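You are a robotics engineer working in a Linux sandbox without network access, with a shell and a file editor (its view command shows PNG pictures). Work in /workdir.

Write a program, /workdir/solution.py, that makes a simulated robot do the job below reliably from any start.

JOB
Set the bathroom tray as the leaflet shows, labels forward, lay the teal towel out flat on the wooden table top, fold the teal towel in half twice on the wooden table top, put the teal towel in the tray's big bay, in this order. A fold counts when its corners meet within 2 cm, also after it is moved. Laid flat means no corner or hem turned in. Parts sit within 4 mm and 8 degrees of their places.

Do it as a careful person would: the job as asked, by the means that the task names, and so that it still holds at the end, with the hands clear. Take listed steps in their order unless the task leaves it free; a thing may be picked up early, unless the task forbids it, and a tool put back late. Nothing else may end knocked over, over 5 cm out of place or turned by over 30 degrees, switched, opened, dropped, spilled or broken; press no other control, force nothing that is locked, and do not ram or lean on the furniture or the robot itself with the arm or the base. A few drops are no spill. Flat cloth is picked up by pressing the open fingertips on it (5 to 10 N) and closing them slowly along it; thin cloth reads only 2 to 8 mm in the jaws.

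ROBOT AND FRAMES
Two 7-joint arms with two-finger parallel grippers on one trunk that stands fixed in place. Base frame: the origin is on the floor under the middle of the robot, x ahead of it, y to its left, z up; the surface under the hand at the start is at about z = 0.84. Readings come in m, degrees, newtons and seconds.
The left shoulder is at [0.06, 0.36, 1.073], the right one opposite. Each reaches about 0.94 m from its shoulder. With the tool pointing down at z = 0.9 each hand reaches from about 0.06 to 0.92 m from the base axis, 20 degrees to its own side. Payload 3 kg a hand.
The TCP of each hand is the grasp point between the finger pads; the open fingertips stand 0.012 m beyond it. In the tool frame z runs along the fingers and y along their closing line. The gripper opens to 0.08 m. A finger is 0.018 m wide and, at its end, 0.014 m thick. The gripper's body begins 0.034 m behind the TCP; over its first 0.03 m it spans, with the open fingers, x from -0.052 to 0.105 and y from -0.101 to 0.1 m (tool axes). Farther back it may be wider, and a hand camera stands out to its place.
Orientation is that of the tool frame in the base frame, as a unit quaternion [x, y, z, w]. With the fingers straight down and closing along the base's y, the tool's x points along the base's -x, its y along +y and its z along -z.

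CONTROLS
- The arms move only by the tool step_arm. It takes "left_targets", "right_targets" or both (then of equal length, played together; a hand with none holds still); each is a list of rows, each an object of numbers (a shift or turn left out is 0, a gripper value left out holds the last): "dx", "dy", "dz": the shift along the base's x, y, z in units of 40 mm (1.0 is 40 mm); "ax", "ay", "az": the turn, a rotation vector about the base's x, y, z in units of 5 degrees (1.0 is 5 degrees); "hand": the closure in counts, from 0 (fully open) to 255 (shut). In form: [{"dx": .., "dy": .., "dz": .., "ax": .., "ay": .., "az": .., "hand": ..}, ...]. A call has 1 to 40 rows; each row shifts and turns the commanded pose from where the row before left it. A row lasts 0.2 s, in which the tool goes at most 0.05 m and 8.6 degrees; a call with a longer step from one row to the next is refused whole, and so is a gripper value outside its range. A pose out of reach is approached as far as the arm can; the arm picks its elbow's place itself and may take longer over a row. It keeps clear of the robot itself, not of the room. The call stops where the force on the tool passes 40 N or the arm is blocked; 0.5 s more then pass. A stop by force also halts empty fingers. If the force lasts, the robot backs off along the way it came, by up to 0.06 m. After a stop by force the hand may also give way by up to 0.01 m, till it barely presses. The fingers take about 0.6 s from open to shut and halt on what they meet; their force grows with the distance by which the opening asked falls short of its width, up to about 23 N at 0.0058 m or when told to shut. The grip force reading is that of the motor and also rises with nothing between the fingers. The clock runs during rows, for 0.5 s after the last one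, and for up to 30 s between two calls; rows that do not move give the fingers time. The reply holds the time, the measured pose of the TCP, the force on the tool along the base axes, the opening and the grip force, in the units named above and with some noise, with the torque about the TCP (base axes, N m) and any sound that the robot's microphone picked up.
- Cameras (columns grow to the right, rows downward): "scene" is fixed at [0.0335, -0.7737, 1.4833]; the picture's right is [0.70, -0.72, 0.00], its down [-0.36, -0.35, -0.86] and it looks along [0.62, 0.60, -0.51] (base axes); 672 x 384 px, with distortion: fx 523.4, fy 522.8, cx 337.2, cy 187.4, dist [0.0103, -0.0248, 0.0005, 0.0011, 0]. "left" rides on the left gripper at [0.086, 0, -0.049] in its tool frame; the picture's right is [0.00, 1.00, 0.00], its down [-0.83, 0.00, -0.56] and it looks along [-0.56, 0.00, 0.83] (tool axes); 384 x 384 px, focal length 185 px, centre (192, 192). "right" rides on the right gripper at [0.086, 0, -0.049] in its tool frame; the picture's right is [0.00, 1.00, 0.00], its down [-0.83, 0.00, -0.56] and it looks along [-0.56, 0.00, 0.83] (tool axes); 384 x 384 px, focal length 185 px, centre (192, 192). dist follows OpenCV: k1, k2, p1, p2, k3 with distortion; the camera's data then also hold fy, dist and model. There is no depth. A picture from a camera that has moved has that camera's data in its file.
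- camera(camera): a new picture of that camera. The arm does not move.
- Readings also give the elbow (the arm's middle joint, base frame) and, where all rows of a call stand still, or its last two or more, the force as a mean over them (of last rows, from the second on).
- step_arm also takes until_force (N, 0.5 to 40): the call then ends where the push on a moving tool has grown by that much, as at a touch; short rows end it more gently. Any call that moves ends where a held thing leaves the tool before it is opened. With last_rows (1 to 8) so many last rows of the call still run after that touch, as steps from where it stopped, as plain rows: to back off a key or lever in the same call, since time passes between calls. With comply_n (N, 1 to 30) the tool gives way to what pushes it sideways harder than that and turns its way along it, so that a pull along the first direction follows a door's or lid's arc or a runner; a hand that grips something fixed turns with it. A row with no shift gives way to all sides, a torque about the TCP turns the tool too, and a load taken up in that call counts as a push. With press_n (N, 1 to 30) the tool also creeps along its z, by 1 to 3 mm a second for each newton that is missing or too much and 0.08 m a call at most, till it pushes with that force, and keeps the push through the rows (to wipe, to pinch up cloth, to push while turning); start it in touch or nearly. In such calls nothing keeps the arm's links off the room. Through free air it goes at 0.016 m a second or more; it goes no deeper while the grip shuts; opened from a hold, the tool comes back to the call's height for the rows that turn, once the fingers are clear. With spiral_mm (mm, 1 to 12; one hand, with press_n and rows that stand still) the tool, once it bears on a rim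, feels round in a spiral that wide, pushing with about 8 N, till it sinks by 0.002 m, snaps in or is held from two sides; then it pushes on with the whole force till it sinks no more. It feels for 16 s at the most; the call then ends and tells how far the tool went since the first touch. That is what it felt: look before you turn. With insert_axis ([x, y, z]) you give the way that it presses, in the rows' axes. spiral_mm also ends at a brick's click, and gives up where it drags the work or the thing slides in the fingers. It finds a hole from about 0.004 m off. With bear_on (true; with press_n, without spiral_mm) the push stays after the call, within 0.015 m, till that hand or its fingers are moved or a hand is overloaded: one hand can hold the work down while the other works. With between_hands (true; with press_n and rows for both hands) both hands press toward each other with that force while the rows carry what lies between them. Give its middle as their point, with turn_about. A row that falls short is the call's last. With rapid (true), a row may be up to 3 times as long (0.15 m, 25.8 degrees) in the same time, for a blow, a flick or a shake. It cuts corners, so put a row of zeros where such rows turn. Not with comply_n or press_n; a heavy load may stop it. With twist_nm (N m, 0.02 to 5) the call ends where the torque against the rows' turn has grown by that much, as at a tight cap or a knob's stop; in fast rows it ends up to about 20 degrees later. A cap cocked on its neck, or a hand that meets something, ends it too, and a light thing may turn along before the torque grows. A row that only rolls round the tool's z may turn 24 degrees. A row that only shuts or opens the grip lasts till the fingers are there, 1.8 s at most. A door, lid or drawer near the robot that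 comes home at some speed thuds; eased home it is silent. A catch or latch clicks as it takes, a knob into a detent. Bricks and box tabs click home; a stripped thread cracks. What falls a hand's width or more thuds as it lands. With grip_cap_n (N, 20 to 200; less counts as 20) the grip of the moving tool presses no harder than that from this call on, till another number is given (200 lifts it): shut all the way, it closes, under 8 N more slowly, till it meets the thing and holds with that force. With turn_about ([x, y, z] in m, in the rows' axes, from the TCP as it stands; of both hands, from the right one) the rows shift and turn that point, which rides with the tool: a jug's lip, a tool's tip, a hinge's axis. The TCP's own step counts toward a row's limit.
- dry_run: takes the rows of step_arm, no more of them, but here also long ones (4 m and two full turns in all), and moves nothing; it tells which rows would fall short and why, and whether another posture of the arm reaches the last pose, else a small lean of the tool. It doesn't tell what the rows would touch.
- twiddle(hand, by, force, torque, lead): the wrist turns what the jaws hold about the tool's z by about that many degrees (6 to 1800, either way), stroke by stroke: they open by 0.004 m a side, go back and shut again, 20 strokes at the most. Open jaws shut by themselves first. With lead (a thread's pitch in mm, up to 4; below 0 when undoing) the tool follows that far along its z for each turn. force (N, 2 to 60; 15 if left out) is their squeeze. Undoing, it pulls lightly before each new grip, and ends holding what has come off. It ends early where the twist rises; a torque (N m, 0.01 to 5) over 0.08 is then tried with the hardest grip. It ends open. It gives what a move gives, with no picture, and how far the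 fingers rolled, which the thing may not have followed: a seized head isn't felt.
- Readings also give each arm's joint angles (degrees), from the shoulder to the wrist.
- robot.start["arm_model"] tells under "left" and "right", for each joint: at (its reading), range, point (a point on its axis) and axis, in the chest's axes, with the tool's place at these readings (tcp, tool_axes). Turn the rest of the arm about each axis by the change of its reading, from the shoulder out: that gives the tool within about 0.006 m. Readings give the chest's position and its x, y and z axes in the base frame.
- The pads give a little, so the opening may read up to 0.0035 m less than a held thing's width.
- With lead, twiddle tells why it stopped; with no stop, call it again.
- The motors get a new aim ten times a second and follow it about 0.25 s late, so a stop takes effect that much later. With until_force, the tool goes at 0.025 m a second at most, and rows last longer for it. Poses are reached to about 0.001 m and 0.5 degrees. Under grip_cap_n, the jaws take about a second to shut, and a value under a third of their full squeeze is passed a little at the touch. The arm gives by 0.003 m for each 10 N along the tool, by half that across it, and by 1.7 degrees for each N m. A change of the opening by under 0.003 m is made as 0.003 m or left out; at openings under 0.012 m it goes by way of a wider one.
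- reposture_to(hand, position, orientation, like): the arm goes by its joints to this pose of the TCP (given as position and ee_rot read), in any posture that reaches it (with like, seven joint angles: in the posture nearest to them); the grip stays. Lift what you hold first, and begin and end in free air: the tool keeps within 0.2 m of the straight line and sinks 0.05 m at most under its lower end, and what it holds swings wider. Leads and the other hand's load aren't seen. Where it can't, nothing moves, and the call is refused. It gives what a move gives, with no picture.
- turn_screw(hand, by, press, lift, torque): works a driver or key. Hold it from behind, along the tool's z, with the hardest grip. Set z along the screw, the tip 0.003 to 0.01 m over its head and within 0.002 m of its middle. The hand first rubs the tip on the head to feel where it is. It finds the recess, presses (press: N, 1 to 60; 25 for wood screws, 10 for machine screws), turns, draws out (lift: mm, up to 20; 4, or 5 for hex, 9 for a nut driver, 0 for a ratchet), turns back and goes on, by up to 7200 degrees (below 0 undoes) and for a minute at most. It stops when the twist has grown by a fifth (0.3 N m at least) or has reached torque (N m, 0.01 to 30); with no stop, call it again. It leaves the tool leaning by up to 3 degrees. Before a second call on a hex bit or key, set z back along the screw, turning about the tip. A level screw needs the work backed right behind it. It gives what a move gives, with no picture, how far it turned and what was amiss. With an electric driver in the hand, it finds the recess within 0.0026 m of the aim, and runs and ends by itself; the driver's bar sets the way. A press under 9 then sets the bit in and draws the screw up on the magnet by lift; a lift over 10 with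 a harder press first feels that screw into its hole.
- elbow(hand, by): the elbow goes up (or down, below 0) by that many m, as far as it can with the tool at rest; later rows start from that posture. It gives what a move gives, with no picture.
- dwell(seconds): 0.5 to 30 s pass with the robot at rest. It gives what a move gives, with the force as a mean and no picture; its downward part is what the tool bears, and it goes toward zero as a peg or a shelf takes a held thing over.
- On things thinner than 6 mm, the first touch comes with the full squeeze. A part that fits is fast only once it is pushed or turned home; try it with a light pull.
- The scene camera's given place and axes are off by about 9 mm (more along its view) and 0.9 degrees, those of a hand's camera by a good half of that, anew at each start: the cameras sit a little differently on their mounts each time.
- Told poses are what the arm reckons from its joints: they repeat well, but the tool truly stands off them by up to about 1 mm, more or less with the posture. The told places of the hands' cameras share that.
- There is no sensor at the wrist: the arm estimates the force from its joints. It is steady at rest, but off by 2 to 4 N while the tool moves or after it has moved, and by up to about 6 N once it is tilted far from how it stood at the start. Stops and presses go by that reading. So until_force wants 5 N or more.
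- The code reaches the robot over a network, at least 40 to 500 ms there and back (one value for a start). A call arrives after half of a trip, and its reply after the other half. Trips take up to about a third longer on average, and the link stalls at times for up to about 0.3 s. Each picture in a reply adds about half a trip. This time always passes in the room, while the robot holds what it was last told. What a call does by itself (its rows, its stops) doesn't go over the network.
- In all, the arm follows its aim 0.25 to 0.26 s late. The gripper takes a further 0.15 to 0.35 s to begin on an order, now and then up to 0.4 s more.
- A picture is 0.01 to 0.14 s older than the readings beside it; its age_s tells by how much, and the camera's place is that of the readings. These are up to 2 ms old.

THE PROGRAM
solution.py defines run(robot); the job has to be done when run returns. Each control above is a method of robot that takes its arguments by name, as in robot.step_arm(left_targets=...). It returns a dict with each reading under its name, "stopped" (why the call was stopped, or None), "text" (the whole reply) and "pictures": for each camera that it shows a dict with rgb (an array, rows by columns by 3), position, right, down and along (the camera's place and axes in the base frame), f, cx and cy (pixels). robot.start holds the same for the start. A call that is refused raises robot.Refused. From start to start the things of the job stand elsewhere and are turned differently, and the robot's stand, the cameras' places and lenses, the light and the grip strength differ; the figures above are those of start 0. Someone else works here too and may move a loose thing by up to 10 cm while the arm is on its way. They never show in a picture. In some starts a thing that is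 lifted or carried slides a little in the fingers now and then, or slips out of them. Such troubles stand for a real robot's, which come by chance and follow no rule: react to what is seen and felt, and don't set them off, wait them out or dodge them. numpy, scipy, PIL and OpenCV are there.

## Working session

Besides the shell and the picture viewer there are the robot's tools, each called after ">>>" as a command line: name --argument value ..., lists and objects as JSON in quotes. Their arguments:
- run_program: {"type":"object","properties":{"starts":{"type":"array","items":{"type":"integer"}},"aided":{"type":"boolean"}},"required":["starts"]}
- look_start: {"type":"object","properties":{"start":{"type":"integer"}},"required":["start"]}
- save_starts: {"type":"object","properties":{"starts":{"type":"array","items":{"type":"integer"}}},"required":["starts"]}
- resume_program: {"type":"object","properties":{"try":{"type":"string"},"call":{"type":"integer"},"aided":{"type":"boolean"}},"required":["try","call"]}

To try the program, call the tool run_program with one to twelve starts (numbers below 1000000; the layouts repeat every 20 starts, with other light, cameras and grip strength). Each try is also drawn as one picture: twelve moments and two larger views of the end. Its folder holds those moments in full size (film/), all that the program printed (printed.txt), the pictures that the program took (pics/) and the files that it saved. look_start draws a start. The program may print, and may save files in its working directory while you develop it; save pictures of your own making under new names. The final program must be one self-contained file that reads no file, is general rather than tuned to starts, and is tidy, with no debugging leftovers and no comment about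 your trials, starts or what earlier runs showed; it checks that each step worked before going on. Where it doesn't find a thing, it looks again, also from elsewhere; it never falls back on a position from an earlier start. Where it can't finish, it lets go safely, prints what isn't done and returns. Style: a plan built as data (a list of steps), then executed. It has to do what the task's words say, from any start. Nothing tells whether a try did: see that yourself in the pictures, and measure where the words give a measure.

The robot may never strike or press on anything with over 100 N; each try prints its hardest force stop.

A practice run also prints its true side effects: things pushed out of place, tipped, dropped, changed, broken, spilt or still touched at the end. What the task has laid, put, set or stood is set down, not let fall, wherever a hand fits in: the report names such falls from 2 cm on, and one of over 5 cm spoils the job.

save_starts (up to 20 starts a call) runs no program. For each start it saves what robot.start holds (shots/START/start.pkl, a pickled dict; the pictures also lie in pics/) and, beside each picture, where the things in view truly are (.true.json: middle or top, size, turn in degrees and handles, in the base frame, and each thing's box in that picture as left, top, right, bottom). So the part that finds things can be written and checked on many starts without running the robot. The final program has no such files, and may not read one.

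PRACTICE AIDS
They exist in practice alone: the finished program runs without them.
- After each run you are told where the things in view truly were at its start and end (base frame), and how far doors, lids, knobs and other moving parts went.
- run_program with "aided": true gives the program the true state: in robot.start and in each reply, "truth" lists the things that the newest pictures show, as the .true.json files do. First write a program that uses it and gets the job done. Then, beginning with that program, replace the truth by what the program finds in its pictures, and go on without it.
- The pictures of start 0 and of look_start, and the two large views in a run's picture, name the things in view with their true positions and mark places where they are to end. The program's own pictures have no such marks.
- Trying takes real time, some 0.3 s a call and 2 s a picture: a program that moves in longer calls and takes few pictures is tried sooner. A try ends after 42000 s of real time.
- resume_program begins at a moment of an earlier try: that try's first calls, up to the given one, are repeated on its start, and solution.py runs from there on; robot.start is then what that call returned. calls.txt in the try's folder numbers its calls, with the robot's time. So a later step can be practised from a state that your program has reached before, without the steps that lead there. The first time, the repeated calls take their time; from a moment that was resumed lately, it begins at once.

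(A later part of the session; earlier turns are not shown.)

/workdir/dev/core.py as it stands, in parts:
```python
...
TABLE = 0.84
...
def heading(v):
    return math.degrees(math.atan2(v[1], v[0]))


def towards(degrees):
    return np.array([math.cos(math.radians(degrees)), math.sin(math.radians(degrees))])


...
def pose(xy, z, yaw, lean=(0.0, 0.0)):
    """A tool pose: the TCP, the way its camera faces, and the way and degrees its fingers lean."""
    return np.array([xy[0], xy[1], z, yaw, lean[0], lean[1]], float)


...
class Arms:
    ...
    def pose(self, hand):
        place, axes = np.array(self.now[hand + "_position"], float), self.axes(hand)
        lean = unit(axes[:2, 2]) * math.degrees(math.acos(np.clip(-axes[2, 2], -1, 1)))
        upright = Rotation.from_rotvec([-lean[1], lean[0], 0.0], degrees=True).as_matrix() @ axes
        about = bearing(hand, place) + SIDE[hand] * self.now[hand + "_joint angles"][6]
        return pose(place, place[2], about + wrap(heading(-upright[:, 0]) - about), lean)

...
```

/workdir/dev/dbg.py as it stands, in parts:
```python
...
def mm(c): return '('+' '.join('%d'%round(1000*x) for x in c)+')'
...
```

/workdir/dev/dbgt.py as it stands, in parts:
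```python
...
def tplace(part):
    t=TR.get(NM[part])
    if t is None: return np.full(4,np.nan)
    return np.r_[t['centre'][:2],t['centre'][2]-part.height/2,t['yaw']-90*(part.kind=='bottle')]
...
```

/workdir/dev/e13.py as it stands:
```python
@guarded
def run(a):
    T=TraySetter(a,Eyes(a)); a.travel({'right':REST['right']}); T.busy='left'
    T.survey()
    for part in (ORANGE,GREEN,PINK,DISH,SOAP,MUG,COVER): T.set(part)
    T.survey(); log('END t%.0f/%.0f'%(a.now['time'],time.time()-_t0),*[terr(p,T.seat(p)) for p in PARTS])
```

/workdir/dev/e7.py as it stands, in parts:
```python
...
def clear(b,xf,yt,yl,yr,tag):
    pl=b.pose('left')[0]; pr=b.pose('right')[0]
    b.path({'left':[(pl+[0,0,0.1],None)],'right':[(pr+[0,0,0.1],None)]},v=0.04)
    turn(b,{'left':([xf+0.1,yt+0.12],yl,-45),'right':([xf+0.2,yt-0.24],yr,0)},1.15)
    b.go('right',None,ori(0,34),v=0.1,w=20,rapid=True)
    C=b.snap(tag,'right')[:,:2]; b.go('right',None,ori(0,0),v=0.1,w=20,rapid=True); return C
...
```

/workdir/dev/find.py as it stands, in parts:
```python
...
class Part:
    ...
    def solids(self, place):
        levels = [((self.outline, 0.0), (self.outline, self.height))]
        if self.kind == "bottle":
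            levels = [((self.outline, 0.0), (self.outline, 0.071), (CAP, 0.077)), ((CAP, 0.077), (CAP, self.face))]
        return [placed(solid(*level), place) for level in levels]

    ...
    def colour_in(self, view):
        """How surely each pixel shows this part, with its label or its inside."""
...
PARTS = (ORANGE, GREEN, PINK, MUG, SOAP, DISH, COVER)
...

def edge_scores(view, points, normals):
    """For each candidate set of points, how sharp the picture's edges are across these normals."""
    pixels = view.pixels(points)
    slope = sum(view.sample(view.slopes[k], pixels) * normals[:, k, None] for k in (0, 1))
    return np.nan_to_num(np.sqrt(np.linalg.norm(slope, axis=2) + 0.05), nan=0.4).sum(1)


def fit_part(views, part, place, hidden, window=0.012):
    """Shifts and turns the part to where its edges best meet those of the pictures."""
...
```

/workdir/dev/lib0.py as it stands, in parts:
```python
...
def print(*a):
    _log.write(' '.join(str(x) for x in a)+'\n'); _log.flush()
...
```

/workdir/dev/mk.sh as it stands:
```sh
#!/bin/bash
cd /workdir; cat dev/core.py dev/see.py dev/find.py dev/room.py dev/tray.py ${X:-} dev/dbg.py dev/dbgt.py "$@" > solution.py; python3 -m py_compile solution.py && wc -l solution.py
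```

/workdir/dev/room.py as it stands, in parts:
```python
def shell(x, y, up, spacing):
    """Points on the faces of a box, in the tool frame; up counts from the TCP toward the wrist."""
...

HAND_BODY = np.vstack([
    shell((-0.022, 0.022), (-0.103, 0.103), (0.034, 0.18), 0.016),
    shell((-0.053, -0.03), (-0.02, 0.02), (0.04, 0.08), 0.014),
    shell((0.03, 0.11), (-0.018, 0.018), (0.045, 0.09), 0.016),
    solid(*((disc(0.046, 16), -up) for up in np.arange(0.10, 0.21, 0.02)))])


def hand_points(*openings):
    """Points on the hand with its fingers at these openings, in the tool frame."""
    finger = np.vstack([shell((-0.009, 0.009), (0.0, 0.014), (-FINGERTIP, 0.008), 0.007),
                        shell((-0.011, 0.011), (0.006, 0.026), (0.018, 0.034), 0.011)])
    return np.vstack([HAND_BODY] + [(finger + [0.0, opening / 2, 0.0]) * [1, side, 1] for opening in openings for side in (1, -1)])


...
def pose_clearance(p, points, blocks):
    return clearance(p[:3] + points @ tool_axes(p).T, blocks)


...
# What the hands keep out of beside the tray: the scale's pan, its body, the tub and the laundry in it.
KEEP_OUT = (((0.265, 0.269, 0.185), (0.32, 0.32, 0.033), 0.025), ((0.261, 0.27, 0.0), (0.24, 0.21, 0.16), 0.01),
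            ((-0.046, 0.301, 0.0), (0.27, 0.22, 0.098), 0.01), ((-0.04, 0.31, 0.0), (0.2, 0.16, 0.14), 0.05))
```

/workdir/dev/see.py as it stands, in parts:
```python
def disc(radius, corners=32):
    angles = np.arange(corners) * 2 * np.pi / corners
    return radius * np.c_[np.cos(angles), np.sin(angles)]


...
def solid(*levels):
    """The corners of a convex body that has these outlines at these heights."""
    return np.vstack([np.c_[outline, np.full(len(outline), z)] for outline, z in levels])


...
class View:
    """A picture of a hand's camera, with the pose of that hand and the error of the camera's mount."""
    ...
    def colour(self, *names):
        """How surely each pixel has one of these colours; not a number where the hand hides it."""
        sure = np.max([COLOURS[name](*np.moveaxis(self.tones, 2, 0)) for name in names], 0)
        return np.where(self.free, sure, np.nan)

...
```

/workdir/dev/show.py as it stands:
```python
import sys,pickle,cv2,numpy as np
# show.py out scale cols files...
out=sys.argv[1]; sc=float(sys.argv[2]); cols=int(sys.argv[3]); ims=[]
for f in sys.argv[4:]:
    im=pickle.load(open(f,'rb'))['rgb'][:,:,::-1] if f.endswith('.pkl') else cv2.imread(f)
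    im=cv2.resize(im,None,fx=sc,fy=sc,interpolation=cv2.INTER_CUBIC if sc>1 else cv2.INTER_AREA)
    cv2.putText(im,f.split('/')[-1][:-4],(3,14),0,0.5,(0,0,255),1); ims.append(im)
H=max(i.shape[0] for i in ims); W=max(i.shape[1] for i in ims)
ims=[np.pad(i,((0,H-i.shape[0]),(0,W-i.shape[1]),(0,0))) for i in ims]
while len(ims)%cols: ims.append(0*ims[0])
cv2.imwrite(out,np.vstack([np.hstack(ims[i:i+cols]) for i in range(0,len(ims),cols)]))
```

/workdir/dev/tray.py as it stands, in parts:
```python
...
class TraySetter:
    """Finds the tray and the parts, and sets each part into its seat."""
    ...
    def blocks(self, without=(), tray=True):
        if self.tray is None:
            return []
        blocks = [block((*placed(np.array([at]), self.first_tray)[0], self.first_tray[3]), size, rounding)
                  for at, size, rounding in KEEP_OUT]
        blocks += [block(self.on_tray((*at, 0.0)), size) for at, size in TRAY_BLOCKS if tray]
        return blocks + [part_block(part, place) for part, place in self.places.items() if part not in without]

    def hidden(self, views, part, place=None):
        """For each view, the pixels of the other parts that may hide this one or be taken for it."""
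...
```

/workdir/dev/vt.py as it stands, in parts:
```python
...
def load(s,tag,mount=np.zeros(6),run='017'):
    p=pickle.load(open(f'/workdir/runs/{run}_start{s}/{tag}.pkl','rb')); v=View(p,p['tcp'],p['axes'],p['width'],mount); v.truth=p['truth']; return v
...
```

>>> run_program --starts '[18,38,58,78,98]' --aided true

```text
start 18: the program ran to its end; ended at 74 s after 38 calls; force stops 0; side effects: none; picture: runs/019_start18/film.png
truly, at the start (base frame, m): shampoo refill middle [0.546, -0.009, 0.888], turned -112.0 degrees; shower gel refill middle [0.474, -0.011, 0.888], turned 7.0 degrees; body lotion refill middle [0.59, 0.112, 0.894], turned -70.0 degrees; tooth mug middle [0.52, 0.139, 0.887], turned 5.0 degrees; china soap dish middle [0.505, 0.068, 0.856], turned -10.0 degrees; lemon soap middle [0.417, 0.145, 0.856], turned -102.0 degrees; mug cover middle [0.415, 0.06, 0.854], turned -90.0 degrees; teal towel middle [0.511, -0.237, 0.86], its own corners [[0.591, -0.148, 0.843], [0.517, -0.222, 0.843], [0.339, -0.202, 0.843], [0.519, -0.399, 0.843]], 35% lying open; wooden table top top [0.745, -0.25, 0.84], turned -90.0 degrees; tray's big bay top [0.505, 0.114, 0.846], turned -90.0 degrees; stud press lever middle [0.856, 0.11, 1.162], turned to -0.0 degrees (shut 0.0, open 38.0); wooden bathroom tray middle [0.505, 0.16, 0.855], turned -90.0 degrees; face towel middle [0.77, 0.43, 1.039], its own corners [[0.902, 0.363, 1.037], [0.901, 0.368, 1.042], [0.64, 0.37, 1.043], [0.641, 0.366, 1.037]], 52% lying open; laundry scale pan middle [0.77, 0.43, 1.035], slid to 0.0003 (shut 0.0, open 0.03); stud press ram middle [0.905, 0.11, 0.986], slid to -0.0 (shut 0.0, open 0.046); press stud middle [0.78, 0.125, 0.842],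 turned 90.0 degrees
truly, at the end (base frame, m): shampoo refill middle [0.546, -0.009, 0.888], turned -112.0 degrees; shower gel refill middle [0.474, -0.011, 0.888], turned 7.0 degrees; body lotion refill middle [0.59, 0.112, 0.894], turned -70.0 degrees; tooth mug middle [0.52, 0.139, 0.887], turned 5.0 degrees; china soap dish middle [0.505, 0.068, 0.856], turned -10.0 degrees; lemon soap middle [0.417, 0.145, 0.856], turned -102.0 degrees; mug cover middle [0.415, 0.06, 0.854], turned -90.0 degrees; teal towel middle [0.511, -0.237, 0.86], its own corners [[0.591, -0.148, 0.843], [0.517, -0.222, 0.843], [0.339, -0.202, 0.843], [0.519, -0.399, 0.843]], 35% lying open; wooden table top top [0.745, -0.25, 0.84], turned -90.0 degrees; tray's big bay top [0.505, 0.114, 0.846], turned -90.0 degrees; wooden bathroom tray middle [0.505, 0.16, 0.855], turned -90.0 degrees; yellow t-shirt middle [0.468, 0.457, 0.89], its own corners (two of the hem, then the upper outer ends) [[0.46, 0.537, 0.858], [0.471, 0.465, 0.857], [0.37, 0.408, 0.857], [0.544, 0.512, 0.857]], the middle of its top edge [0.444, 0.369, 0.864], 20% lying open; small blue tub middle [0.459, 0.461, 0.894], turned -90.0 degrees; laundry scale middle [0.767, 0.427, 0.915], turned -88.0 degrees; laundry scale pan middle [0.771, 0.428, 1.035], slid to 0.0002 (shut 0.0, open 0.03); face towel middle [0.771, 0.428, 1.039], its own corners [[0.905, 0.365, 1.037], [0.904, 0.37, 1.042], [0.643, 0.364, 1.043], [0.644, 0.36, 1.037]], 52% lying open
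truly, parts that move: stud press lever turns from 0 (shut) to 38 (open) degrees: -0 at the start, -0 to -0 on the way, -0 at the end; laundry scale pan slides from 0 (shut) to 30 (open) mm: 0.3 at the start, 0.1 to 2.1 on the way, 0.2 at the end; stud press ram slides from 0 (shut) to 46 (open) mm: -0 at the start, -0 to -0 on the way, -0 at the end

start 38: the program ran to its end; ended at 82 s after 38 calls; force stops 0; side effects: none; picture: runs/019_start38/film.png
truly, at the start (base frame, m): shampoo refill middle [0.546, -0.009, 0.888], turned -112.0 degrees; shower gel refill middle [0.474, -0.011, 0.888], turned 7.0 degrees; body lotion refill middle [0.59, 0.112, 0.894], turned -70.0 degrees; tooth mug middle [0.52, 0.139, 0.887], turned 5.0 degrees; china soap dish middle [0.505, 0.068, 0.856], turned -10.0 degrees; lemon soap middle [0.417, 0.145, 0.856], turned -102.0 degrees; mug cover middle [0.415, 0.06, 0.854], turned -90.0 degrees; teal towel middle [0.511, -0.237, 0.86], its own corners [[0.591, -0.148, 0.843], [0.517, -0.222, 0.843], [0.339, -0.202, 0.843], [0.519, -0.399, 0.843]], 35% lying open; wooden table top top [0.745, -0.25, 0.84], turned -90.0 degrees; tray's big bay top [0.505, 0.114, 0.846], turned -90.0 degrees; stud press lever middle [0.856, 0.11, 1.162], turned to -0.0 degrees (shut 0.0, open 38.0); wooden bathroom tray middle [0.505, 0.16, 0.855], turned -90.0 degrees; press stud middle [0.78, 0.09, 0.842], turned 90.0 degrees; press stud middle [0.78, 0.125, 0.842], turned 90.0 degrees; press stud middle [0.78, 0.055, 0.842], turned 90.0 degrees; stud press ram middle [0.905, 0.11, 0.986], slid to -0.0 (shut 0.0, open 0.046)
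truly, at the end (base frame, m): shampoo refill middle [0.546, -0.009, 0.888], turned -112.0 degrees; shower gel refill middle [0.474, -0.011, 0.888], turned 7.0 degrees; body lotion refill middle [0.59, 0.112, 0.894], turned -70.0 degrees; tooth mug middle [0.52, 0.139, 0.887], turned 5.0 degrees; china soap dish middle [0.505, 0.068, 0.856], turned -10.0 degrees; lemon soap middle [0.417, 0.145, 0.856], turned -102.0 degrees; mug cover middle [0.415, 0.06, 0.854], turned -90.0 degrees; teal towel middle [0.511, -0.237, 0.86], its own corners [[0.591, -0.148, 0.843], [0.517, -0.222, 0.843], [0.339, -0.202, 0.843], [0.519, -0.399, 0.843]], 35% lying open; wooden table top top [0.745, -0.25, 0.84], turned -90.0 degrees; tray's big bay top [0.505, 0.114, 0.846], turned -90.0 degrees; wooden bathroom tray middle [0.505, 0.16, 0.855], turned -90.0 degrees; yellow t-shirt middle [0.468, 0.457, 0.89], its own corners (two of the hem, then the upper outer ends) [[0.46, 0.537, 0.858], [0.471, 0.466, 0.857], [0.37, 0.408, 0.857], [0.544, 0.512, 0.857]], the middle of its top edge [0.444, 0.37, 0.864], 20% lying open; small blue tub middle [0.459, 0.461, 0.894], turned -90.0 degrees; press stud middle [0.78, 0.125, 0.842], turned 90.0 degrees; laundry scale middle [0.766, 0.43, 0.915], turned -90.0 degrees; press stud middle [0.78, 0.09, 0.842], turned 90.0 degrees
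truly, parts that move: stud press lever turns from 0 (shut) to 38 (open) degrees: -0 at the start, -0 to -0 on the way, -0 at the end; stud press ram slides from 0 (shut) to 46 (open) mm: -0 at the start, -0 to -0 on the way, -0 at the end; laundry scale pan slides from 0 (shut) to 30 (open) mm: 0.3 at the start, 0.1 to 0.3 on the way, 0.1 at the end

start 58: the program ran to its end; ended at 86 s after 42 calls; force stops 0; side effects: none; picture: runs/019_start58/film.png
truly, at the start (base frame, m): shampoo refill middle [0.546, -0.009, 0.888], turned -112.0 degrees; shower gel refill middle [0.474, -0.011, 0.888], turned 7.0 degrees; body lotion refill middle [0.59, 0.112, 0.894], turned -70.0 degrees; tooth mug middle [0.52, 0.139, 0.887], turned 5.0 degrees; china soap dish middle [0.505, 0.068, 0.856], turned -10.0 degrees; lemon soap middle [0.417, 0.145, 0.856], turned -102.0 degrees; mug cover middle [0.415, 0.06, 0.854], turned -90.0 degrees; teal towel middle [0.511, -0.237, 0.86], its own corners [[0.591, -0.148, 0.843], [0.517, -0.222, 0.843], [0.339, -0.202, 0.843], [0.519, -0.399, 0.843]], 35% lying open; wooden table top top [0.745, -0.25, 0.84], turned -90.0 degrees; tray's big bay top [0.505, 0.114, 0.846], turned -90.0 degrees; stud press lever middle [0.856, 0.11, 1.162], turned to -0.0 degrees (shut 0.0, open 38.0); stud press ram middle [0.905, 0.11, 0.986], slid to -0.0 (shut 0.0, open 0.046); face towel middle [0.769, 0.43, 1.039], its own corners [[0.902, 0.364, 1.037], [0.901, 0.369, 1.042], [0.64, 0.37, 1.043], [0.64, 0.366, 1.037]], 52% lying open; laundry scale pan middle [0.77, 0.43, 1.035], slid to 0.0003 (shut 0.0, open 0.03); press stud middle [0.78, 0.125, 0.842], turned 90.0 degrees; press stud middle [0.78, 0.09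, 0.842], turned 90.0 degrees
truly, at the end (base frame, m): shampoo refill middle [0.546, -0.009, 0.888], turned -112.0 degrees; shower gel refill middle [0.474, -0.011, 0.888], turned 7.0 degrees; body lotion refill middle [0.606, -0.031, 0.888], turned -70.0 degrees; tooth mug middle [0.405, -0.031, 0.881], turned -41.0 degrees; china soap dish middle [0.505, 0.068, 0.856], turned -10.0 degrees; lemon soap middle [0.417, 0.145, 0.856], turned -102.0 degrees; mug cover middle [0.415, 0.06, 0.854], turned -90.0 degrees; teal towel middle [0.511, -0.237, 0.86], its own corners [[0.591, -0.148, 0.843], [0.517, -0.222, 0.843], [0.339, -0.202, 0.843], [0.519, -0.399, 0.843]], 35% lying open; wooden table top top [0.745, -0.25, 0.84], turned -90.0 degrees; tray's big bay top [0.505, 0.114, 0.846], turned -90.0 degrees; wooden bathroom tray middle [0.505, 0.16, 0.855], turned -90.0 degrees; yellow t-shirt middle [0.468, 0.457, 0.89], its own corners (two of the hem, then the upper outer ends) [[0.46, 0.537, 0.858], [0.471, 0.466, 0.857], [0.37, 0.408, 0.857], [0.544, 0.512, 0.857]], the middle of its top edge [0.444, 0.37, 0.864], 20% lying open; small blue tub middle [0.459, 0.461, 0.894], turned -90.0 degrees; laundry scale middle [0.766, 0.43, 0.915], turned -90.0 degrees; stud press lever middle [0.856, 0.11, 1.162], turned to -0.0 degrees (shut 0.0, open 38.0); small cream tub middle [0.472, 0.651, 0.902], turned -90.0 degrees
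truly, parts that move: stud press lever turns from 0 (shut) to 38 (open) degrees: -0 at the start, -0 to -0 on the way, -0 at the end; stud press ram slides from 0 (shut) to 46 (open) mm: -0 at the start, -0 to -0 on the way, -0 at the end; laundry scale pan slides from 0 (shut) to 30 (open) mm: 0.3 at the start, 0.3 to 0.3 on the way, 0.3 at the end

start 78: the program ran to its end; ended at 103 s after 46 calls; force stops 0; side effects: none; picture: runs/019_start78/film.png
truly, at the start (base frame, m): shampoo refill middle [0.546, -0.009, 0.888], turned -112.0 degrees; shower gel refill middle [0.474, -0.011, 0.888], turned 7.0 degrees; body lotion refill middle [0.59, 0.112, 0.894], turned -70.0 degrees; tooth mug middle [0.52, 0.139, 0.887], turned 5.0 degrees; china soap dish middle [0.505, 0.068, 0.856], turned -10.0 degrees; lemon soap middle [0.417, 0.145, 0.856], turned -102.0 degrees; mug cover middle [0.415, 0.06, 0.854], turned -90.0 degrees; teal towel middle [0.511, -0.237, 0.86], its own corners [[0.591, -0.148, 0.843], [0.517, -0.222, 0.843], [0.339, -0.202, 0.843], [0.519, -0.399, 0.843]], 35% lying open; wooden table top top [0.745, -0.25, 0.84], turned -90.0 degrees; tray's big bay top [0.505, 0.114, 0.846], turned -90.0 degrees; stud press lever middle [0.856, 0.11, 1.162], turned to -0.0 degrees (shut 0.0, open 38.0); stud press ram middle [0.905, 0.11, 0.986], slid to -0.0 (shut 0.0, open 0.046); wooden bathroom tray middle [0.505, 0.16, 0.855], turned -90.0 degrees; press stud middle [0.78, 0.09, 0.842], turned 90.0 degrees; press stud middle [0.78, 0.125, 0.842], turned 90.0 degrees; press stud middle [0.78, 0.055, 0.842], turned 90.0 degrees
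truly, at the end (base frame, m): shampoo refill middle [0.546, -0.009, 0.888], turned -112.0 degrees; shower gel refill middle [0.474, -0.011, 0.888], turned 7.0 degrees; body lotion refill middle [0.605, -0.032, 0.888], turned -70.0 degrees; tooth mug middle [0.405, -0.03, 0.881], turned -41.0 degrees; china soap dish middle [0.505, 0.068, 0.856], turned -10.0 degrees; lemon soap middle [0.417, 0.145, 0.856], turned -102.0 degrees; mug cover middle [0.415, 0.06, 0.854], turned -90.0 degrees; teal towel middle [0.511, -0.237, 0.86], its own corners [[0.591, -0.148, 0.843], [0.517, -0.222, 0.843], [0.339, -0.202, 0.843], [0.519, -0.399, 0.843]], 35% lying open; wooden table top top [0.745, -0.25, 0.84], turned -90.0 degrees; tray's big bay top [0.505, 0.114, 0.846], turned -90.0 degrees; wooden bathroom tray middle [0.505, 0.16, 0.855], turned -90.0 degrees; small blue tub middle [0.459, 0.461, 0.894], turned -90.0 degrees; laundry scale middle [0.766, 0.43, 0.915], turned -90.0 degrees; small cream tub middle [0.472, 0.651, 0.902], turned -90.0 degrees; stud press lever middle [0.856, 0.11, 1.162], turned to -0.0 degrees (shut 0.0, open 38.0)
truly, parts that move: stud press lever turns from 0 (shut) to 38 (open) degrees: -0 at the start, -0 to -0 on the way, -0 at the end; stud press ram slides from 0 (shut) to 46 (open) mm: -0 at the start, -0 to -0 on the way, -0 at the end

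start 98: the program ran to its end; ended at 108 s after 46 calls; force stops 0; side effects: none; picture: runs/019_start98/film.png
truly, at the start (base frame, m): shampoo refill middle [0.546, -0.009, 0.888], turned -112.0 degrees; shower gel refill middle [0.474, -0.011, 0.888], turned 7.0 degrees; body lotion refill middle [0.59, 0.112, 0.894], turned -70.0 degrees; tooth mug middle [0.52, 0.139, 0.887], turned 5.0 degrees; china soap dish middle [0.505, 0.068, 0.856], turned -10.0 degrees; lemon soap middle [0.417, 0.145, 0.856], turned -102.0 degrees; mug cover middle [0.415, 0.06, 0.854], turned -90.0 degrees; teal towel middle [0.511, -0.237, 0.86], its own corners [[0.591, -0.148, 0.843], [0.517, -0.222, 0.843], [0.339, -0.202, 0.843], [0.519, -0.399, 0.843]], 35% lying open; wooden table top top [0.745, -0.25, 0.84], turned -90.0 degrees; tray's big bay top [0.505, 0.114, 0.846], turned -90.0 degrees; stud press lever middle [0.856, 0.11, 1.162], turned to -0.0 degrees (shut 0.0, open 38.0); wooden bathroom tray middle [0.505, 0.16, 0.855], turned -90.0 degrees; stud press ram middle [0.905, 0.11, 0.986], slid to -0.0 (shut 0.0, open 0.046); face towel middle [0.77, 0.43, 1.039], its own corners [[0.902, 0.363, 1.037], [0.901, 0.368, 1.042], [0.64, 0.37, 1.043], [0.641, 0.366, 1.037]], 52% lying open; laundry scale pan middle [0.77, 0.43, 1.035], slid to 0.0003 (shut 0.0, open 0.03); press stud middle [0.78, 0.09, 0.842], turned 90.0 degrees
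truly, at the end (base frame, m): shampoo refill middle [0.546, -0.009, 0.888], turned -112.0 degrees; shower gel refill middle [0.474, -0.011, 0.888], turned 7.0 degrees; body lotion refill middle [0.606, -0.03, 0.888], turned -70.0 degrees; tooth mug middle [0.404, -0.031, 0.881], turned -40.0 degrees; china soap dish middle [0.505, 0.068, 0.856], turned -10.0 degrees; mug cover middle [0.415, 0.06, 0.854], turned -90.0 degrees; teal towel middle [0.511, -0.237, 0.86], its own corners [[0.591, -0.148, 0.843], [0.517, -0.222, 0.843], [0.339, -0.202, 0.843], [0.519, -0.399, 0.843]], 35% lying open; wooden table top top [0.745, -0.25, 0.84], turned -90.0 degrees; wooden bathroom tray middle [0.505, 0.16, 0.855], turned -90.0 degrees; small blue tub middle [0.459, 0.461, 0.894], turned -90.0 degrees; laundry scale middle [0.766, 0.429, 0.915], turned -90.0 degrees; laundry scale pan middle [0.77, 0.429, 1.035], slid to 0.0001 (shut 0.0, open 0.03); face towel middle [0.77, 0.429, 1.039], its own corners [[0.903, 0.363, 1.037], [0.902, 0.369, 1.043], [0.641, 0.369, 1.043], [0.641, 0.364, 1.037]], 52% lying open; stud press ram middle [0.905, 0.11, 0.986], slid to -0.0 (shut 0.0, open 0.046); small cream tub middle [0.472, 0.651, 0.902], turned -90.0 degrees; stud press lever middle [0.856, 0.11, 1.162], turned to -0.0 degrees (shut 0.0, open 38.0)
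truly, parts that move: stud press lever turns from 0 (shut) to 38 (open) degrees: -0 at the start, -0 to -0 on the way, -0 at the end; stud press ram slides from 0 (shut) to 46 (open) mm: -0 at the start, -0 to -0 on the way, -0 at the end; laundry scale pan slides from 0 (shut) to 30 (open) mm: 0.3 at the start, -0 to 0.3 on the way, 0.1 at the end
```

```bash
cd /workdir; for r in $(ls -dv runs/019_*); do echo "## $r"; cat $r/log.txt | cut -c1-200 | grep -v '^   fit' | head -70; done
```

```text
## runs/019_start18
edge y yaw -90 lean 0 (170 95 1040) True [-0.7, -0.4, 1.0]
edge x yaw 0 lean 0 (95 170 1040) True [-0.9, 0.0, 1.3]
corner yaw 45 lean 0 (103 107 1040) True [0.5, -0.9, 1.1]
edge y yaw -90 lean 0 (170 95 1060) True [-1.4, -0.3, 1.2]
edge x yaw 0 lean 0 (96 170 1060) True [-0.5, 0.2, 0.7]
corner yaw 45 lean 0 (96 101 1060) True [-1.3, -2.0, 0.2]
rim yaw -90 lean 0 (171 111 1070) True [-0.6, -0.3, 2.7]
rimcorner yaw 45 lean 0 (108 113 1070) True [-0.5, 0.0, 3.9]
boxside yaw 0 lean 0 (54 111 1000) True [-0.5, 0.7, -0.3]
boxside yaw 0 lean 0 (56 110 979) True [-0.7, 0.3, 2.1]
boxside yaw 0 lean 0 (67 111 960) True [0.5, -0.8, 0.9]
boxside yaw 0 lean 0 (66 111 940) True [-1.2, -0.5, 0.4]
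## runs/019_start38
palmside yaw 0 lean 0 (85 45 1006) True [-0.1, 0.5, 0.3]
palmside yaw 0 lean 0 (60 45 985) True [1.5, 3.6, -0.7]
palmside yaw 0 lean 0 (78 45 965) True [1.3, 0.3, -0.2]
palmside yaw 0 lean 0 (72 45 945) True [-0.5, 0.0, 0.5]
A yaw -105 lean 0 (25 98 968) True [-1.0, 1.3, 0.2]
A yaw -105 lean 0 (23 94 940) True [-0.4, -0.1, 2.4]
A yaw -15 lean 0 (56 128 967) False [0.3, 0.7, 0.0]
A yaw -15 lean 0 (54 126 940) True [2.0, -0.6, -0.8]
A yaw 45 lean 0 (55 128 967) False [-1.7, -1.2, 0.6]
A yaw 45 lean 0 (56 129 940) False [0.0, -1.1, -0.3]
A yaw 60 lean 0 (46 118 968) True [-0.7, 0.4, 1.6]
A yaw 60 lean 0 (54 126 939) True [0.9, 1.2, -0.2]
## runs/019_start58
  took w 0.053 [0.6, 0.3, 0.0, 0.4, -0.1, -0.2]
  landed [0.0, 0.0] [0.3, -0.3, -0.1, 0.1, 0.2, -0.3] [-1.5, 2.5, 4.0] False
  took w 0.0217 [0.6, 0.0, -0.3, 0.1, -0.1, -0.1]
  landed [0.0, 0.0] [-0.3, -0.2, 0.4, 0.1, 0.2, -0.4] [-2.2, 0.2, 3.3] False
B yaw 15 lean 50 (126 97 967) False [-0.2, -2.2, -0.7]
B yaw 15 lean 50 (126 97 938) False [-0.9, -1.7, 0.4]
B yaw 30 lean 50 (126 96 966) False [-1.7, -3.3, 1.6]
B yaw 30 lean 50 (127 97 938) False [0.4, 0.2, 0.1]
B yaw 45 lean 50 (83 98 966) False [-0.4, -1.5, 0.5]
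B yaw 45 lean 50 (121 98 937) False [-0.3, -1.2, 0.1]
SETBACK the left hand fell short of its goal ['probe:1160', 'go:846', 'check:182'] [0.5475, 0.2555, 0.9429, 47.7581, 33.7146, 36.9143] [0.3397, -0.5001, 1.1799, 9.7558, 0.1142, 0.0097]
## runs/019_start78
  took w 0.0529 [0.6, 0.0, 0.2, 0.1, 0.1, 0.2]
  landed [0.0, 0.0] [0.4, 0.0, 0.0, 0.2, 0.1, 0.1] [-1.2, -1.0, 1.1] True
  took w 0.0216 [-0.5, 0.5, 0.1, -0.1, 0.3, 0.2]
  landed [0.0, 0.0] [-0.2, -0.8, -0.2, 0.2, -0.1, -0.0] [-1.4, -0.9, 4.5] False
B yaw 45 lean 45 (127 95 967) False [-0.7, 1.1, 1.5]
B yaw 45 lean 45 (130 95 937) False [0.0, -0.6, 0.9]
B yaw 60 lean 45 (128 96 967) False [-0.5, -0.4, 2.6]
B yaw 60 lean 45 (128 96 939) False [0.5, -2.5, 1.0]
B yaw 75 lean 50 (81 95 967) True [1.9, 0.2, 1.7]
B yaw 75 lean 50 (129 94 938) False [0.4, 2.0, 0.2]
B yaw 45 lean 55 (130 96 967) False [-0.1, 1.7, 1.5]
B yaw 45 lean 55 (127 95 938) False [1.3, 0.0, 0.5]
## runs/019_start98
  took w 0.0531 [-0.1, 0.3, 0.6, -0.0, 0.0, 0.0]
  landed [0.0, 0.0] [-0.4, -0.5, -0.2, 0.1, -0.1, -0.1] [0.7, -0.7, 3.1] False
  took w 0.0216 [0.4, 0.6, -0.3, 0.0, -0.3, -0.2]
  landed [0.0, 0.0] [0.1, -0.3, 0.1, -0.1, 0.0, 0.3] [-1.5, 1.7, 3.7] False
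B yaw -15 lean 25 (88 99 967) True [-1.5, 1.5, -0.8]
B yaw -15 lean 25 (106 99 938) True [0.0, -0.2, -1.5]
B yaw 0 lean 35 (104 98 967) True [0.2, -1.5, -1.2]
B yaw 0 lean 35 (125 98 938) False [0.0, 0.2, -0.4]
B yaw 30 lean 35 (113 96 966) True [-0.8, -0.8, -0.7]
B yaw 30 lean 35 (129 96 938) False [-0.7, -0.9, -0.2]
B yaw 0 lean 45 (116 98 966) True [-1.9, 0.8, -2.1]
B yaw 0 lean 45 (126 98 937) False [0.2, 0.6, -1.6]
```

```bash
cd /workdir; tail -12 runs/019_start58/calls.txt | cut -c1-400; cat runs/019_start58/printed.txt | tail -5; python3 - <<'E'
s=open('dev/room.py').read()
a=s.index('HAND_BODY'); b=s.index('def hand_points')
s=s[:a]+'''HAND_BODY = np.vstack([
    shell((-0.021, 0.021), (-0.103, 0.103), (0.034, 0.055), 0.016),
    shell((-0.027, 0.027), (-0.103, 0.103), (0.065, 0.085), 0.016),
    shell((-0.033, 0.033), (-0.103, 0.103), (0.10, 0.18), 0.018),
    shell((-0.052, -0.03), (-0.02, 0.02), (0.038, 0.056), 0.014),
    shell((0.03, 0.11), (-0.018, 0.018), (0.045, 0.09), 0.016),
    solid(*((disc(0.039 if up < 0.12 else 0.046, 16), -up) for up in np.arange(0.07, 0.21, 0.015)))])


'''+s[b:]
s=s.replace("((0.265, 0.269, 0.185), (0.32, 0.32, 0.033), 0.025)","((0.264, 0.269, 0.197), (0.32, 0.33, 0.022), 0.0)")
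open('dev/room.py','w').write(s)
E
dev/mk.sh dev/e13.py; cat > /tmp/t21.py <<'E'
exec(open('/workdir/dev/t_plan.py').read().split('def one')[0])
T=TraySetter(None,None); T.tray=T.first_tray=np.r_[0,0,TABLE,0]; B=T.blocks()[:2]
for yaw,lean,z,obs in ((15,50,.967,'>126'),(30,50,.967,'>126'),(45,45,.967,'>127'),(60,45,.967,'>128'),(75,50,.967,'81?'),(-15,25,.967,88),(-15,25,.938,106),(0,35,.967,104),(0,35,.938,'>125'),(30,35,.967,113),(0,45,.967,116),(0,45,.938,'>126')):
    for x in np.arange(.04,.15,.001):
        if pose_clearance(pose((x,.098),z,yaw,lean*towards(yaw)),hand_points(.04),B)<=0.001: break
    print(yaw,lean,z,obs,round(x*1e3))
E
python3 /tmp/t21.py
```

```text
31 61.6 s step_arm
32 62.6 s step_arm
33 69.0 s step_arm
34 70.3 s step_arm
35 71.9 s step_arm
36 75.5 s step_arm
37 76.4 s step_arm
38 77.4 s step_arm
39 83.5 s step_arm
40 84.7 s step_arm
41 85.5 s step_arm
42 85.6 s camera
1160 solution.py
15 50 0.967 >126 108
30 50 0.967 >126 116
45 45 0.967 >127 106
60 45 0.967 >128 108
75 50 0.967 81? 149
-15 25 0.967 88 76
-15 25 0.938 106 89
0 35 0.967 104 93
0 35 0.938 >125 131
30 35 0.967 113 98
0 45 0.967 116 100
0 45 0.938 >126 149
```

```bash
cd /workdir; python3 - <<'E'
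s=open('dev/room.py').read()
s=s.replace("((0.264, 0.269, 0.197), (0.32, 0.33, 0.022), 0.0)","((0.264, 0.269, 0.208), (0.32, 0.33, 0.011), 0.0), ((0.264, 0.269, 0.19), (0.29, 0.30, 0.02), 0.0),\n           ")
s=s.replace("0.0),\n           , ((","0.0),\n            ((")
open('dev/room.py','w').write(s)
E
tail -6 dev/room.py; dev/mk.sh dev/e13.py; sed -i 's/blocks()\[:2\]/blocks()[:3]/' /tmp/t21.py; python3 /tmp/t21.py
```

```text
TRAY_BLOCKS = (((-0.136, 0.0, 0.0), (0.008, 0.30, TRAY_RIM)), ((0.136, 0.0, 0.0), (0.008, 0.30, TRAY_RIM)),
               ((0.0, -0.146, 0.0), (0.28, 0.008, TRAY_RIM)), ((0.0, 0.101, 0.0), (0.28, 0.098, TRAY_RIM)))
# What the hands keep out of beside the tray: the scale's pan, its body, the tub and the laundry in it.
KEEP_OUT = (((0.264, 0.269, 0.208), (0.32, 0.33, 0.011), 0.0), ((0.264, 0.269, 0.19), (0.29, 0.30, 0.02), 0.0),
            ((0.261, 0.27, 0.0), (0.24, 0.21, 0.16), 0.01),
            ((-0.046, 0.301, 0.0), (0.27, 0.22, 0.098), 0.01), ((-0.04, 0.31, 0.0), (0.2, 0.16, 0.14), 0.05))
1161 solution.py
15 50 0.967 >126 120
30 50 0.967 >126 149
45 45 0.967 >127 126
60 45 0.967 >128 149
75 50 0.967 81? 149
-15 25 0.967 88 88
-15 25 0.938 106 95
0 35 0.967 104 123
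0 35 0.938 >125 140
30 35 0.967 113 115
0 45 0.967 116 138
0 45 0.938 >126 149
```

```bash
cd /workdir; sed -i 's/((0.264, 0.269, 0.208), (0.32, 0.33, 0.011), 0.0)/((0.264, 0.269, 0.203), (0.32, 0.33, 0.022), 0.0)/' dev/room.py; dev/mk.sh dev/e13.py; python3 /tmp/t21.py
python3 dev/show.py v/a.png 1.3 3 runs/018_start300/p014.pkl runs/018_start313/p015.pkl runs/018_start314/p012.pkl runs/018_start313/p008.pkl runs/018_start313/p006.pkl runs/018_start313/p007.pkl
```

```text
1161 solution.py
15 50 0.967 >126 118
30 50 0.967 >126 122
45 45 0.967 >127 120
60 45 0.967 >128 122
75 50 0.967 81? 149
-15 25 0.967 88 84
-15 25 0.938 106 89
0 35 0.967 104 93
0 35 0.938 >125 140
30 35 0.967 113 98
0 45 0.967 116 106
0 45 0.938 >126 149
```

View /workdir/v/a.png

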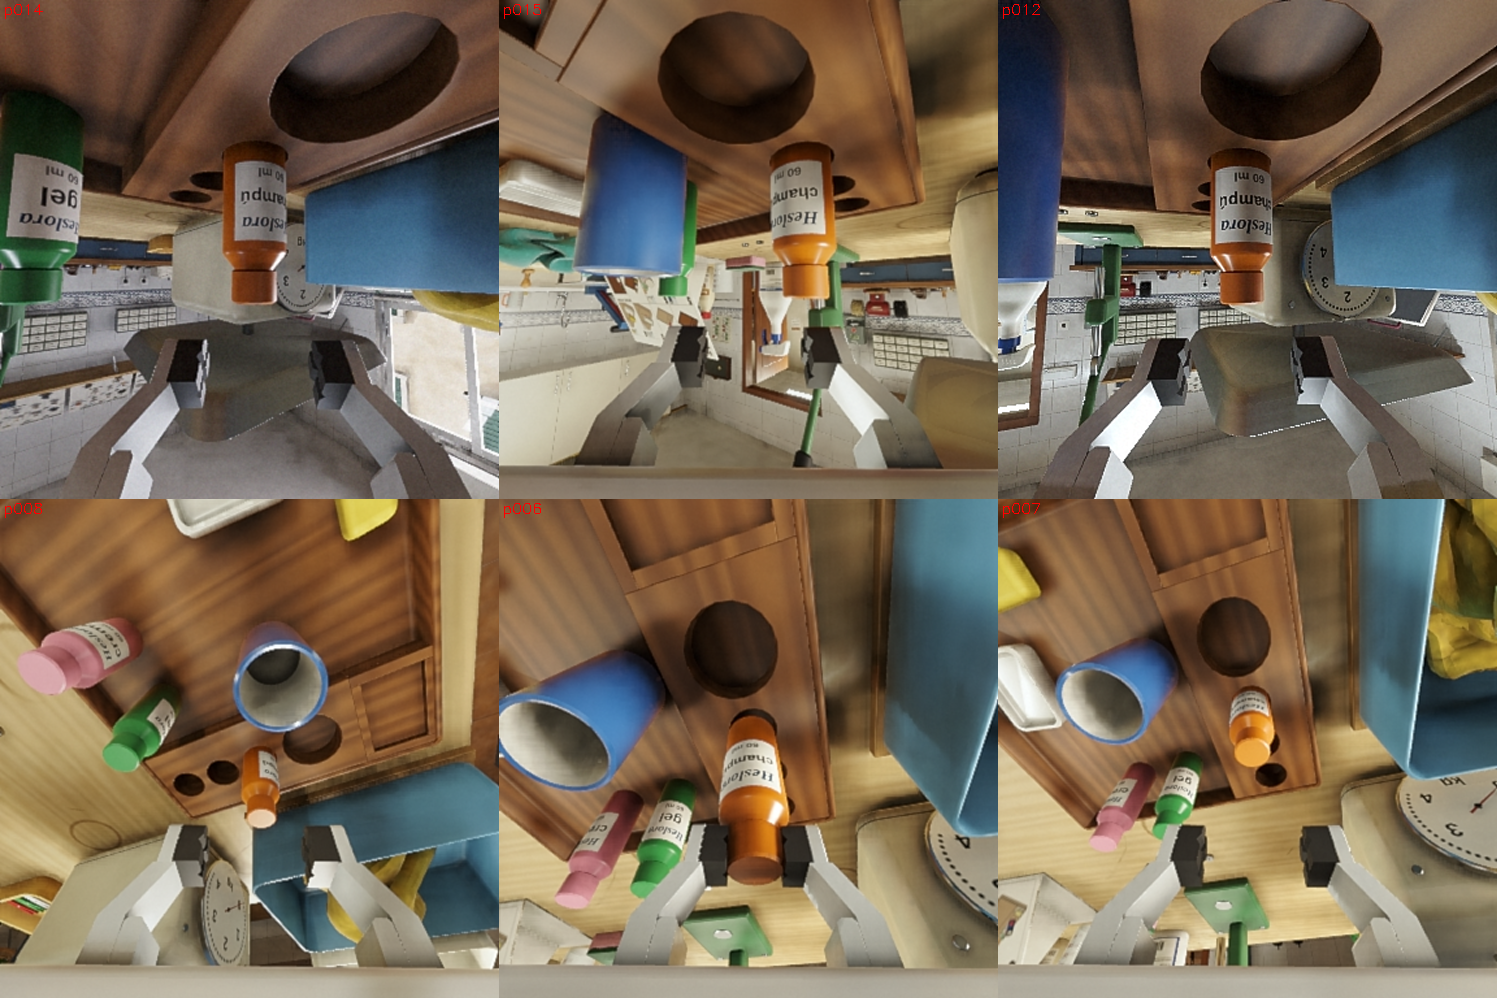

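```bash
cd /workdir; python3 - <<'E'
s=open('dev/find.py').read()
a=s.index('def edge_scores')
s=s[:a]+'''def likeness(views, part, place, hidden):
    """How well the part's silhouette at this place sets its colour off from what is around it, from 0 to 1."""
    sums = np.zeros((2, 2))
    for view, mask in zip(views, hidden):
        inside = view.mask(*part.solids(place))
        around = ndimage.binary_dilation(inside, iterations=6) & ~ndimage.binary_dilation(inside, iterations=1)
        for k, (zone, image) in enumerate(((inside, part.colour_in(view)), (around, view.colour(part.colour)))):
            values = image[zone & view.free & ~mask]
            sums[k] += values.sum(), len(values)
    return sums[0, 0] / (sums[0, 1] + 30) - sums[1, 0] / (sums[1, 1] + 10)


'''+s[a:]
open('dev/find.py','w').write(s)
E
dev/mk.sh dev/e13.py; cat > dev/t_like.py <<'E'
exec(open('/workdir/dev/t_plan.py').read().split('def one')[0])
import glob,pickle
def loadp(f):
    p=pickle.load(open(f,'rb')); TR.clear(); TR.update(p['truth']); v=View(p,p['tcp'],p['axes'],p['width'],p['mount']); v.p=p; return v
if __name__=='__main__':
  rng=np.random.default_rng(0)
  for f in sorted(glob.glob('/workdir/runs/018_*/p0*.pkl')):
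    v=loadp(f)
    if v.p['caller'] not in ('approach','inspect'): continue
    T=TraySetter(None,None); T.tray=T.first_tray=np.r_[TR['wooden bathroom tray']['centre'][:2],TABLE,0]; T.places={p:tplace(p) for p in PARTS}
    o=f[-16:]+' '+v.p['caller'][:4]
    for part in PARTS:
        pl=T.places[part]
        if np.linalg.norm(pl[:2]-v.tcp[:2])>0.07: continue
        h=T.hidden([v],part,pl); q=fit_part([v],part,pl,h,0.004)
        o+=' | %s %s %.2f'%(part.name[:6],mm(q[:2]-pl[:2]),likeness([v],part,q,h))+' ['+' '.join('%.2f'%likeness([v],part,q+np.r_[d*towards(v.tool[1,0] and heading(-v.tool[:,0])+a),0,0],h) for d,a in ((.005,0),(.015,0),(-.015,0),(.005,90)))+']'
    print(o)
E
python3 dev/t_like.py
```

```text
1173 solution.py
tart300/p005.pkl appr | orange (0 1) 0.61 [0.65 0.67 0.36 0.52] | pink b (0 2) 0.94 [0.62 0.28 0.22 0.52]
tart300/p006.pkl appr | orange (1 1) 0.75 [0.74 0.65 0.38 0.45] | pink b (1 2) 0.84 [0.82 0.67 0.43 0.44]
tart300/p007.pkl appr | orange (0 2) 0.63 [0.67 0.69 0.31 0.51] | pink b (-1 3) 0.91 [0.62 0.32 0.21 0.54]
tart300/p009.pkl insp | orange (0 2) 0.73 [0.73 0.69 0.34 0.52]
tart300/p010.pkl insp | orange (1 2) 0.61 [0.64 0.65 0.49 0.36] | mug (1 1) 0.92 [0.73 0.47 0.50 0.55]
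tart300/p011.pkl appr | mug (0 2) 0.90 [0.87 0.48 0.62 0.68]
tart300/p013.pkl insp | mug (0 2) 0.84 [0.84 0.58 0.56 0.64]
tart300/p014.pkl appr | orange (-1 0) 0.54 [0.56 0.57 0.47 0.26]
tart303/p005.pkl appr | orange (2 2) 0.63 [0.63 0.59 0.32 0.42]
tart307/p005.pkl appr | orange (-1 0) 0.73 [0.72 0.58 0.41 0.59]
tart310/p005.pkl appr | orange (0 0) 0.72 [0.72 0.64 0.34 0.50]
tart313/p005.pkl appr | orange (1 1) 0.58 [0.62 0.64 0.41 0.50]
tart313/p007.pkl insp | orange (1 1) 0.74 [0.74 0.66 0.34 0.49]
tart313/p008.pkl insp | orange (0 1) 0.66 [0.69 0.72 0.54 0.44] | mug (1 1) 0.83 [0.77 0.64 0.52 0.64]
tart313/p009.pkl appr | green  (1 1) 0.60 [0.61 0.56 0.44 0.46] | pink b (1 1) 0.85 [0.84 0.82 0.64 0.64]
tart313/p011.pkl insp | green  (1 1) 0.78 [0.76 0.73 0.48 0.51] | pink b (0 1) 0.81 [0.79 0.63 0.54 0.58] | mug (1 1) 0.72 [0.49 0.44 0.36 0.46]
tart313/p012.pkl appr | green  (1 1) 0.85 [0.71 0.24 0.13 0.46] | pink b (0 1) 0.79 [0.79 0.67 0.33 0.52]
tart313/p014.pkl insp | pink b (0 1) 0.83 [0.84 0.69 0.37 0.56]
tart313/p015.pkl appr | orange (0 1) 0.60 [0.57 0.39 0.40 0.42]
tart314/p005.pkl appr | orange (-1 0) 0.67 [0.70 0.77 0.37 0.61]
tart314/p007.pkl insp | orange (-2 0) 0.64 [0.64 0.58 0.43 0.45]
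tart314/p008.pkl insp | orange (-2 0) 0.60 [0.61 0.62 0.44 0.41] | mug (-2 0) 0.90 [0.78 0.45 0.51 0.54]
tart314/p009.pkl appr | green  (-1 0) 0.72 [0.75 0.75 0.37 0.54]
tart314/p011.pkl insp | green  (-1 0) 0.74 [0.75 0.73 0.31 0.49] | pink b (-1 0) 0.88 [0.63 0.40 0.21 0.58]
tart314/p012.pkl appr | orange (-3 0) 0.53 [0.57 0.53 0.43 0.29]
```

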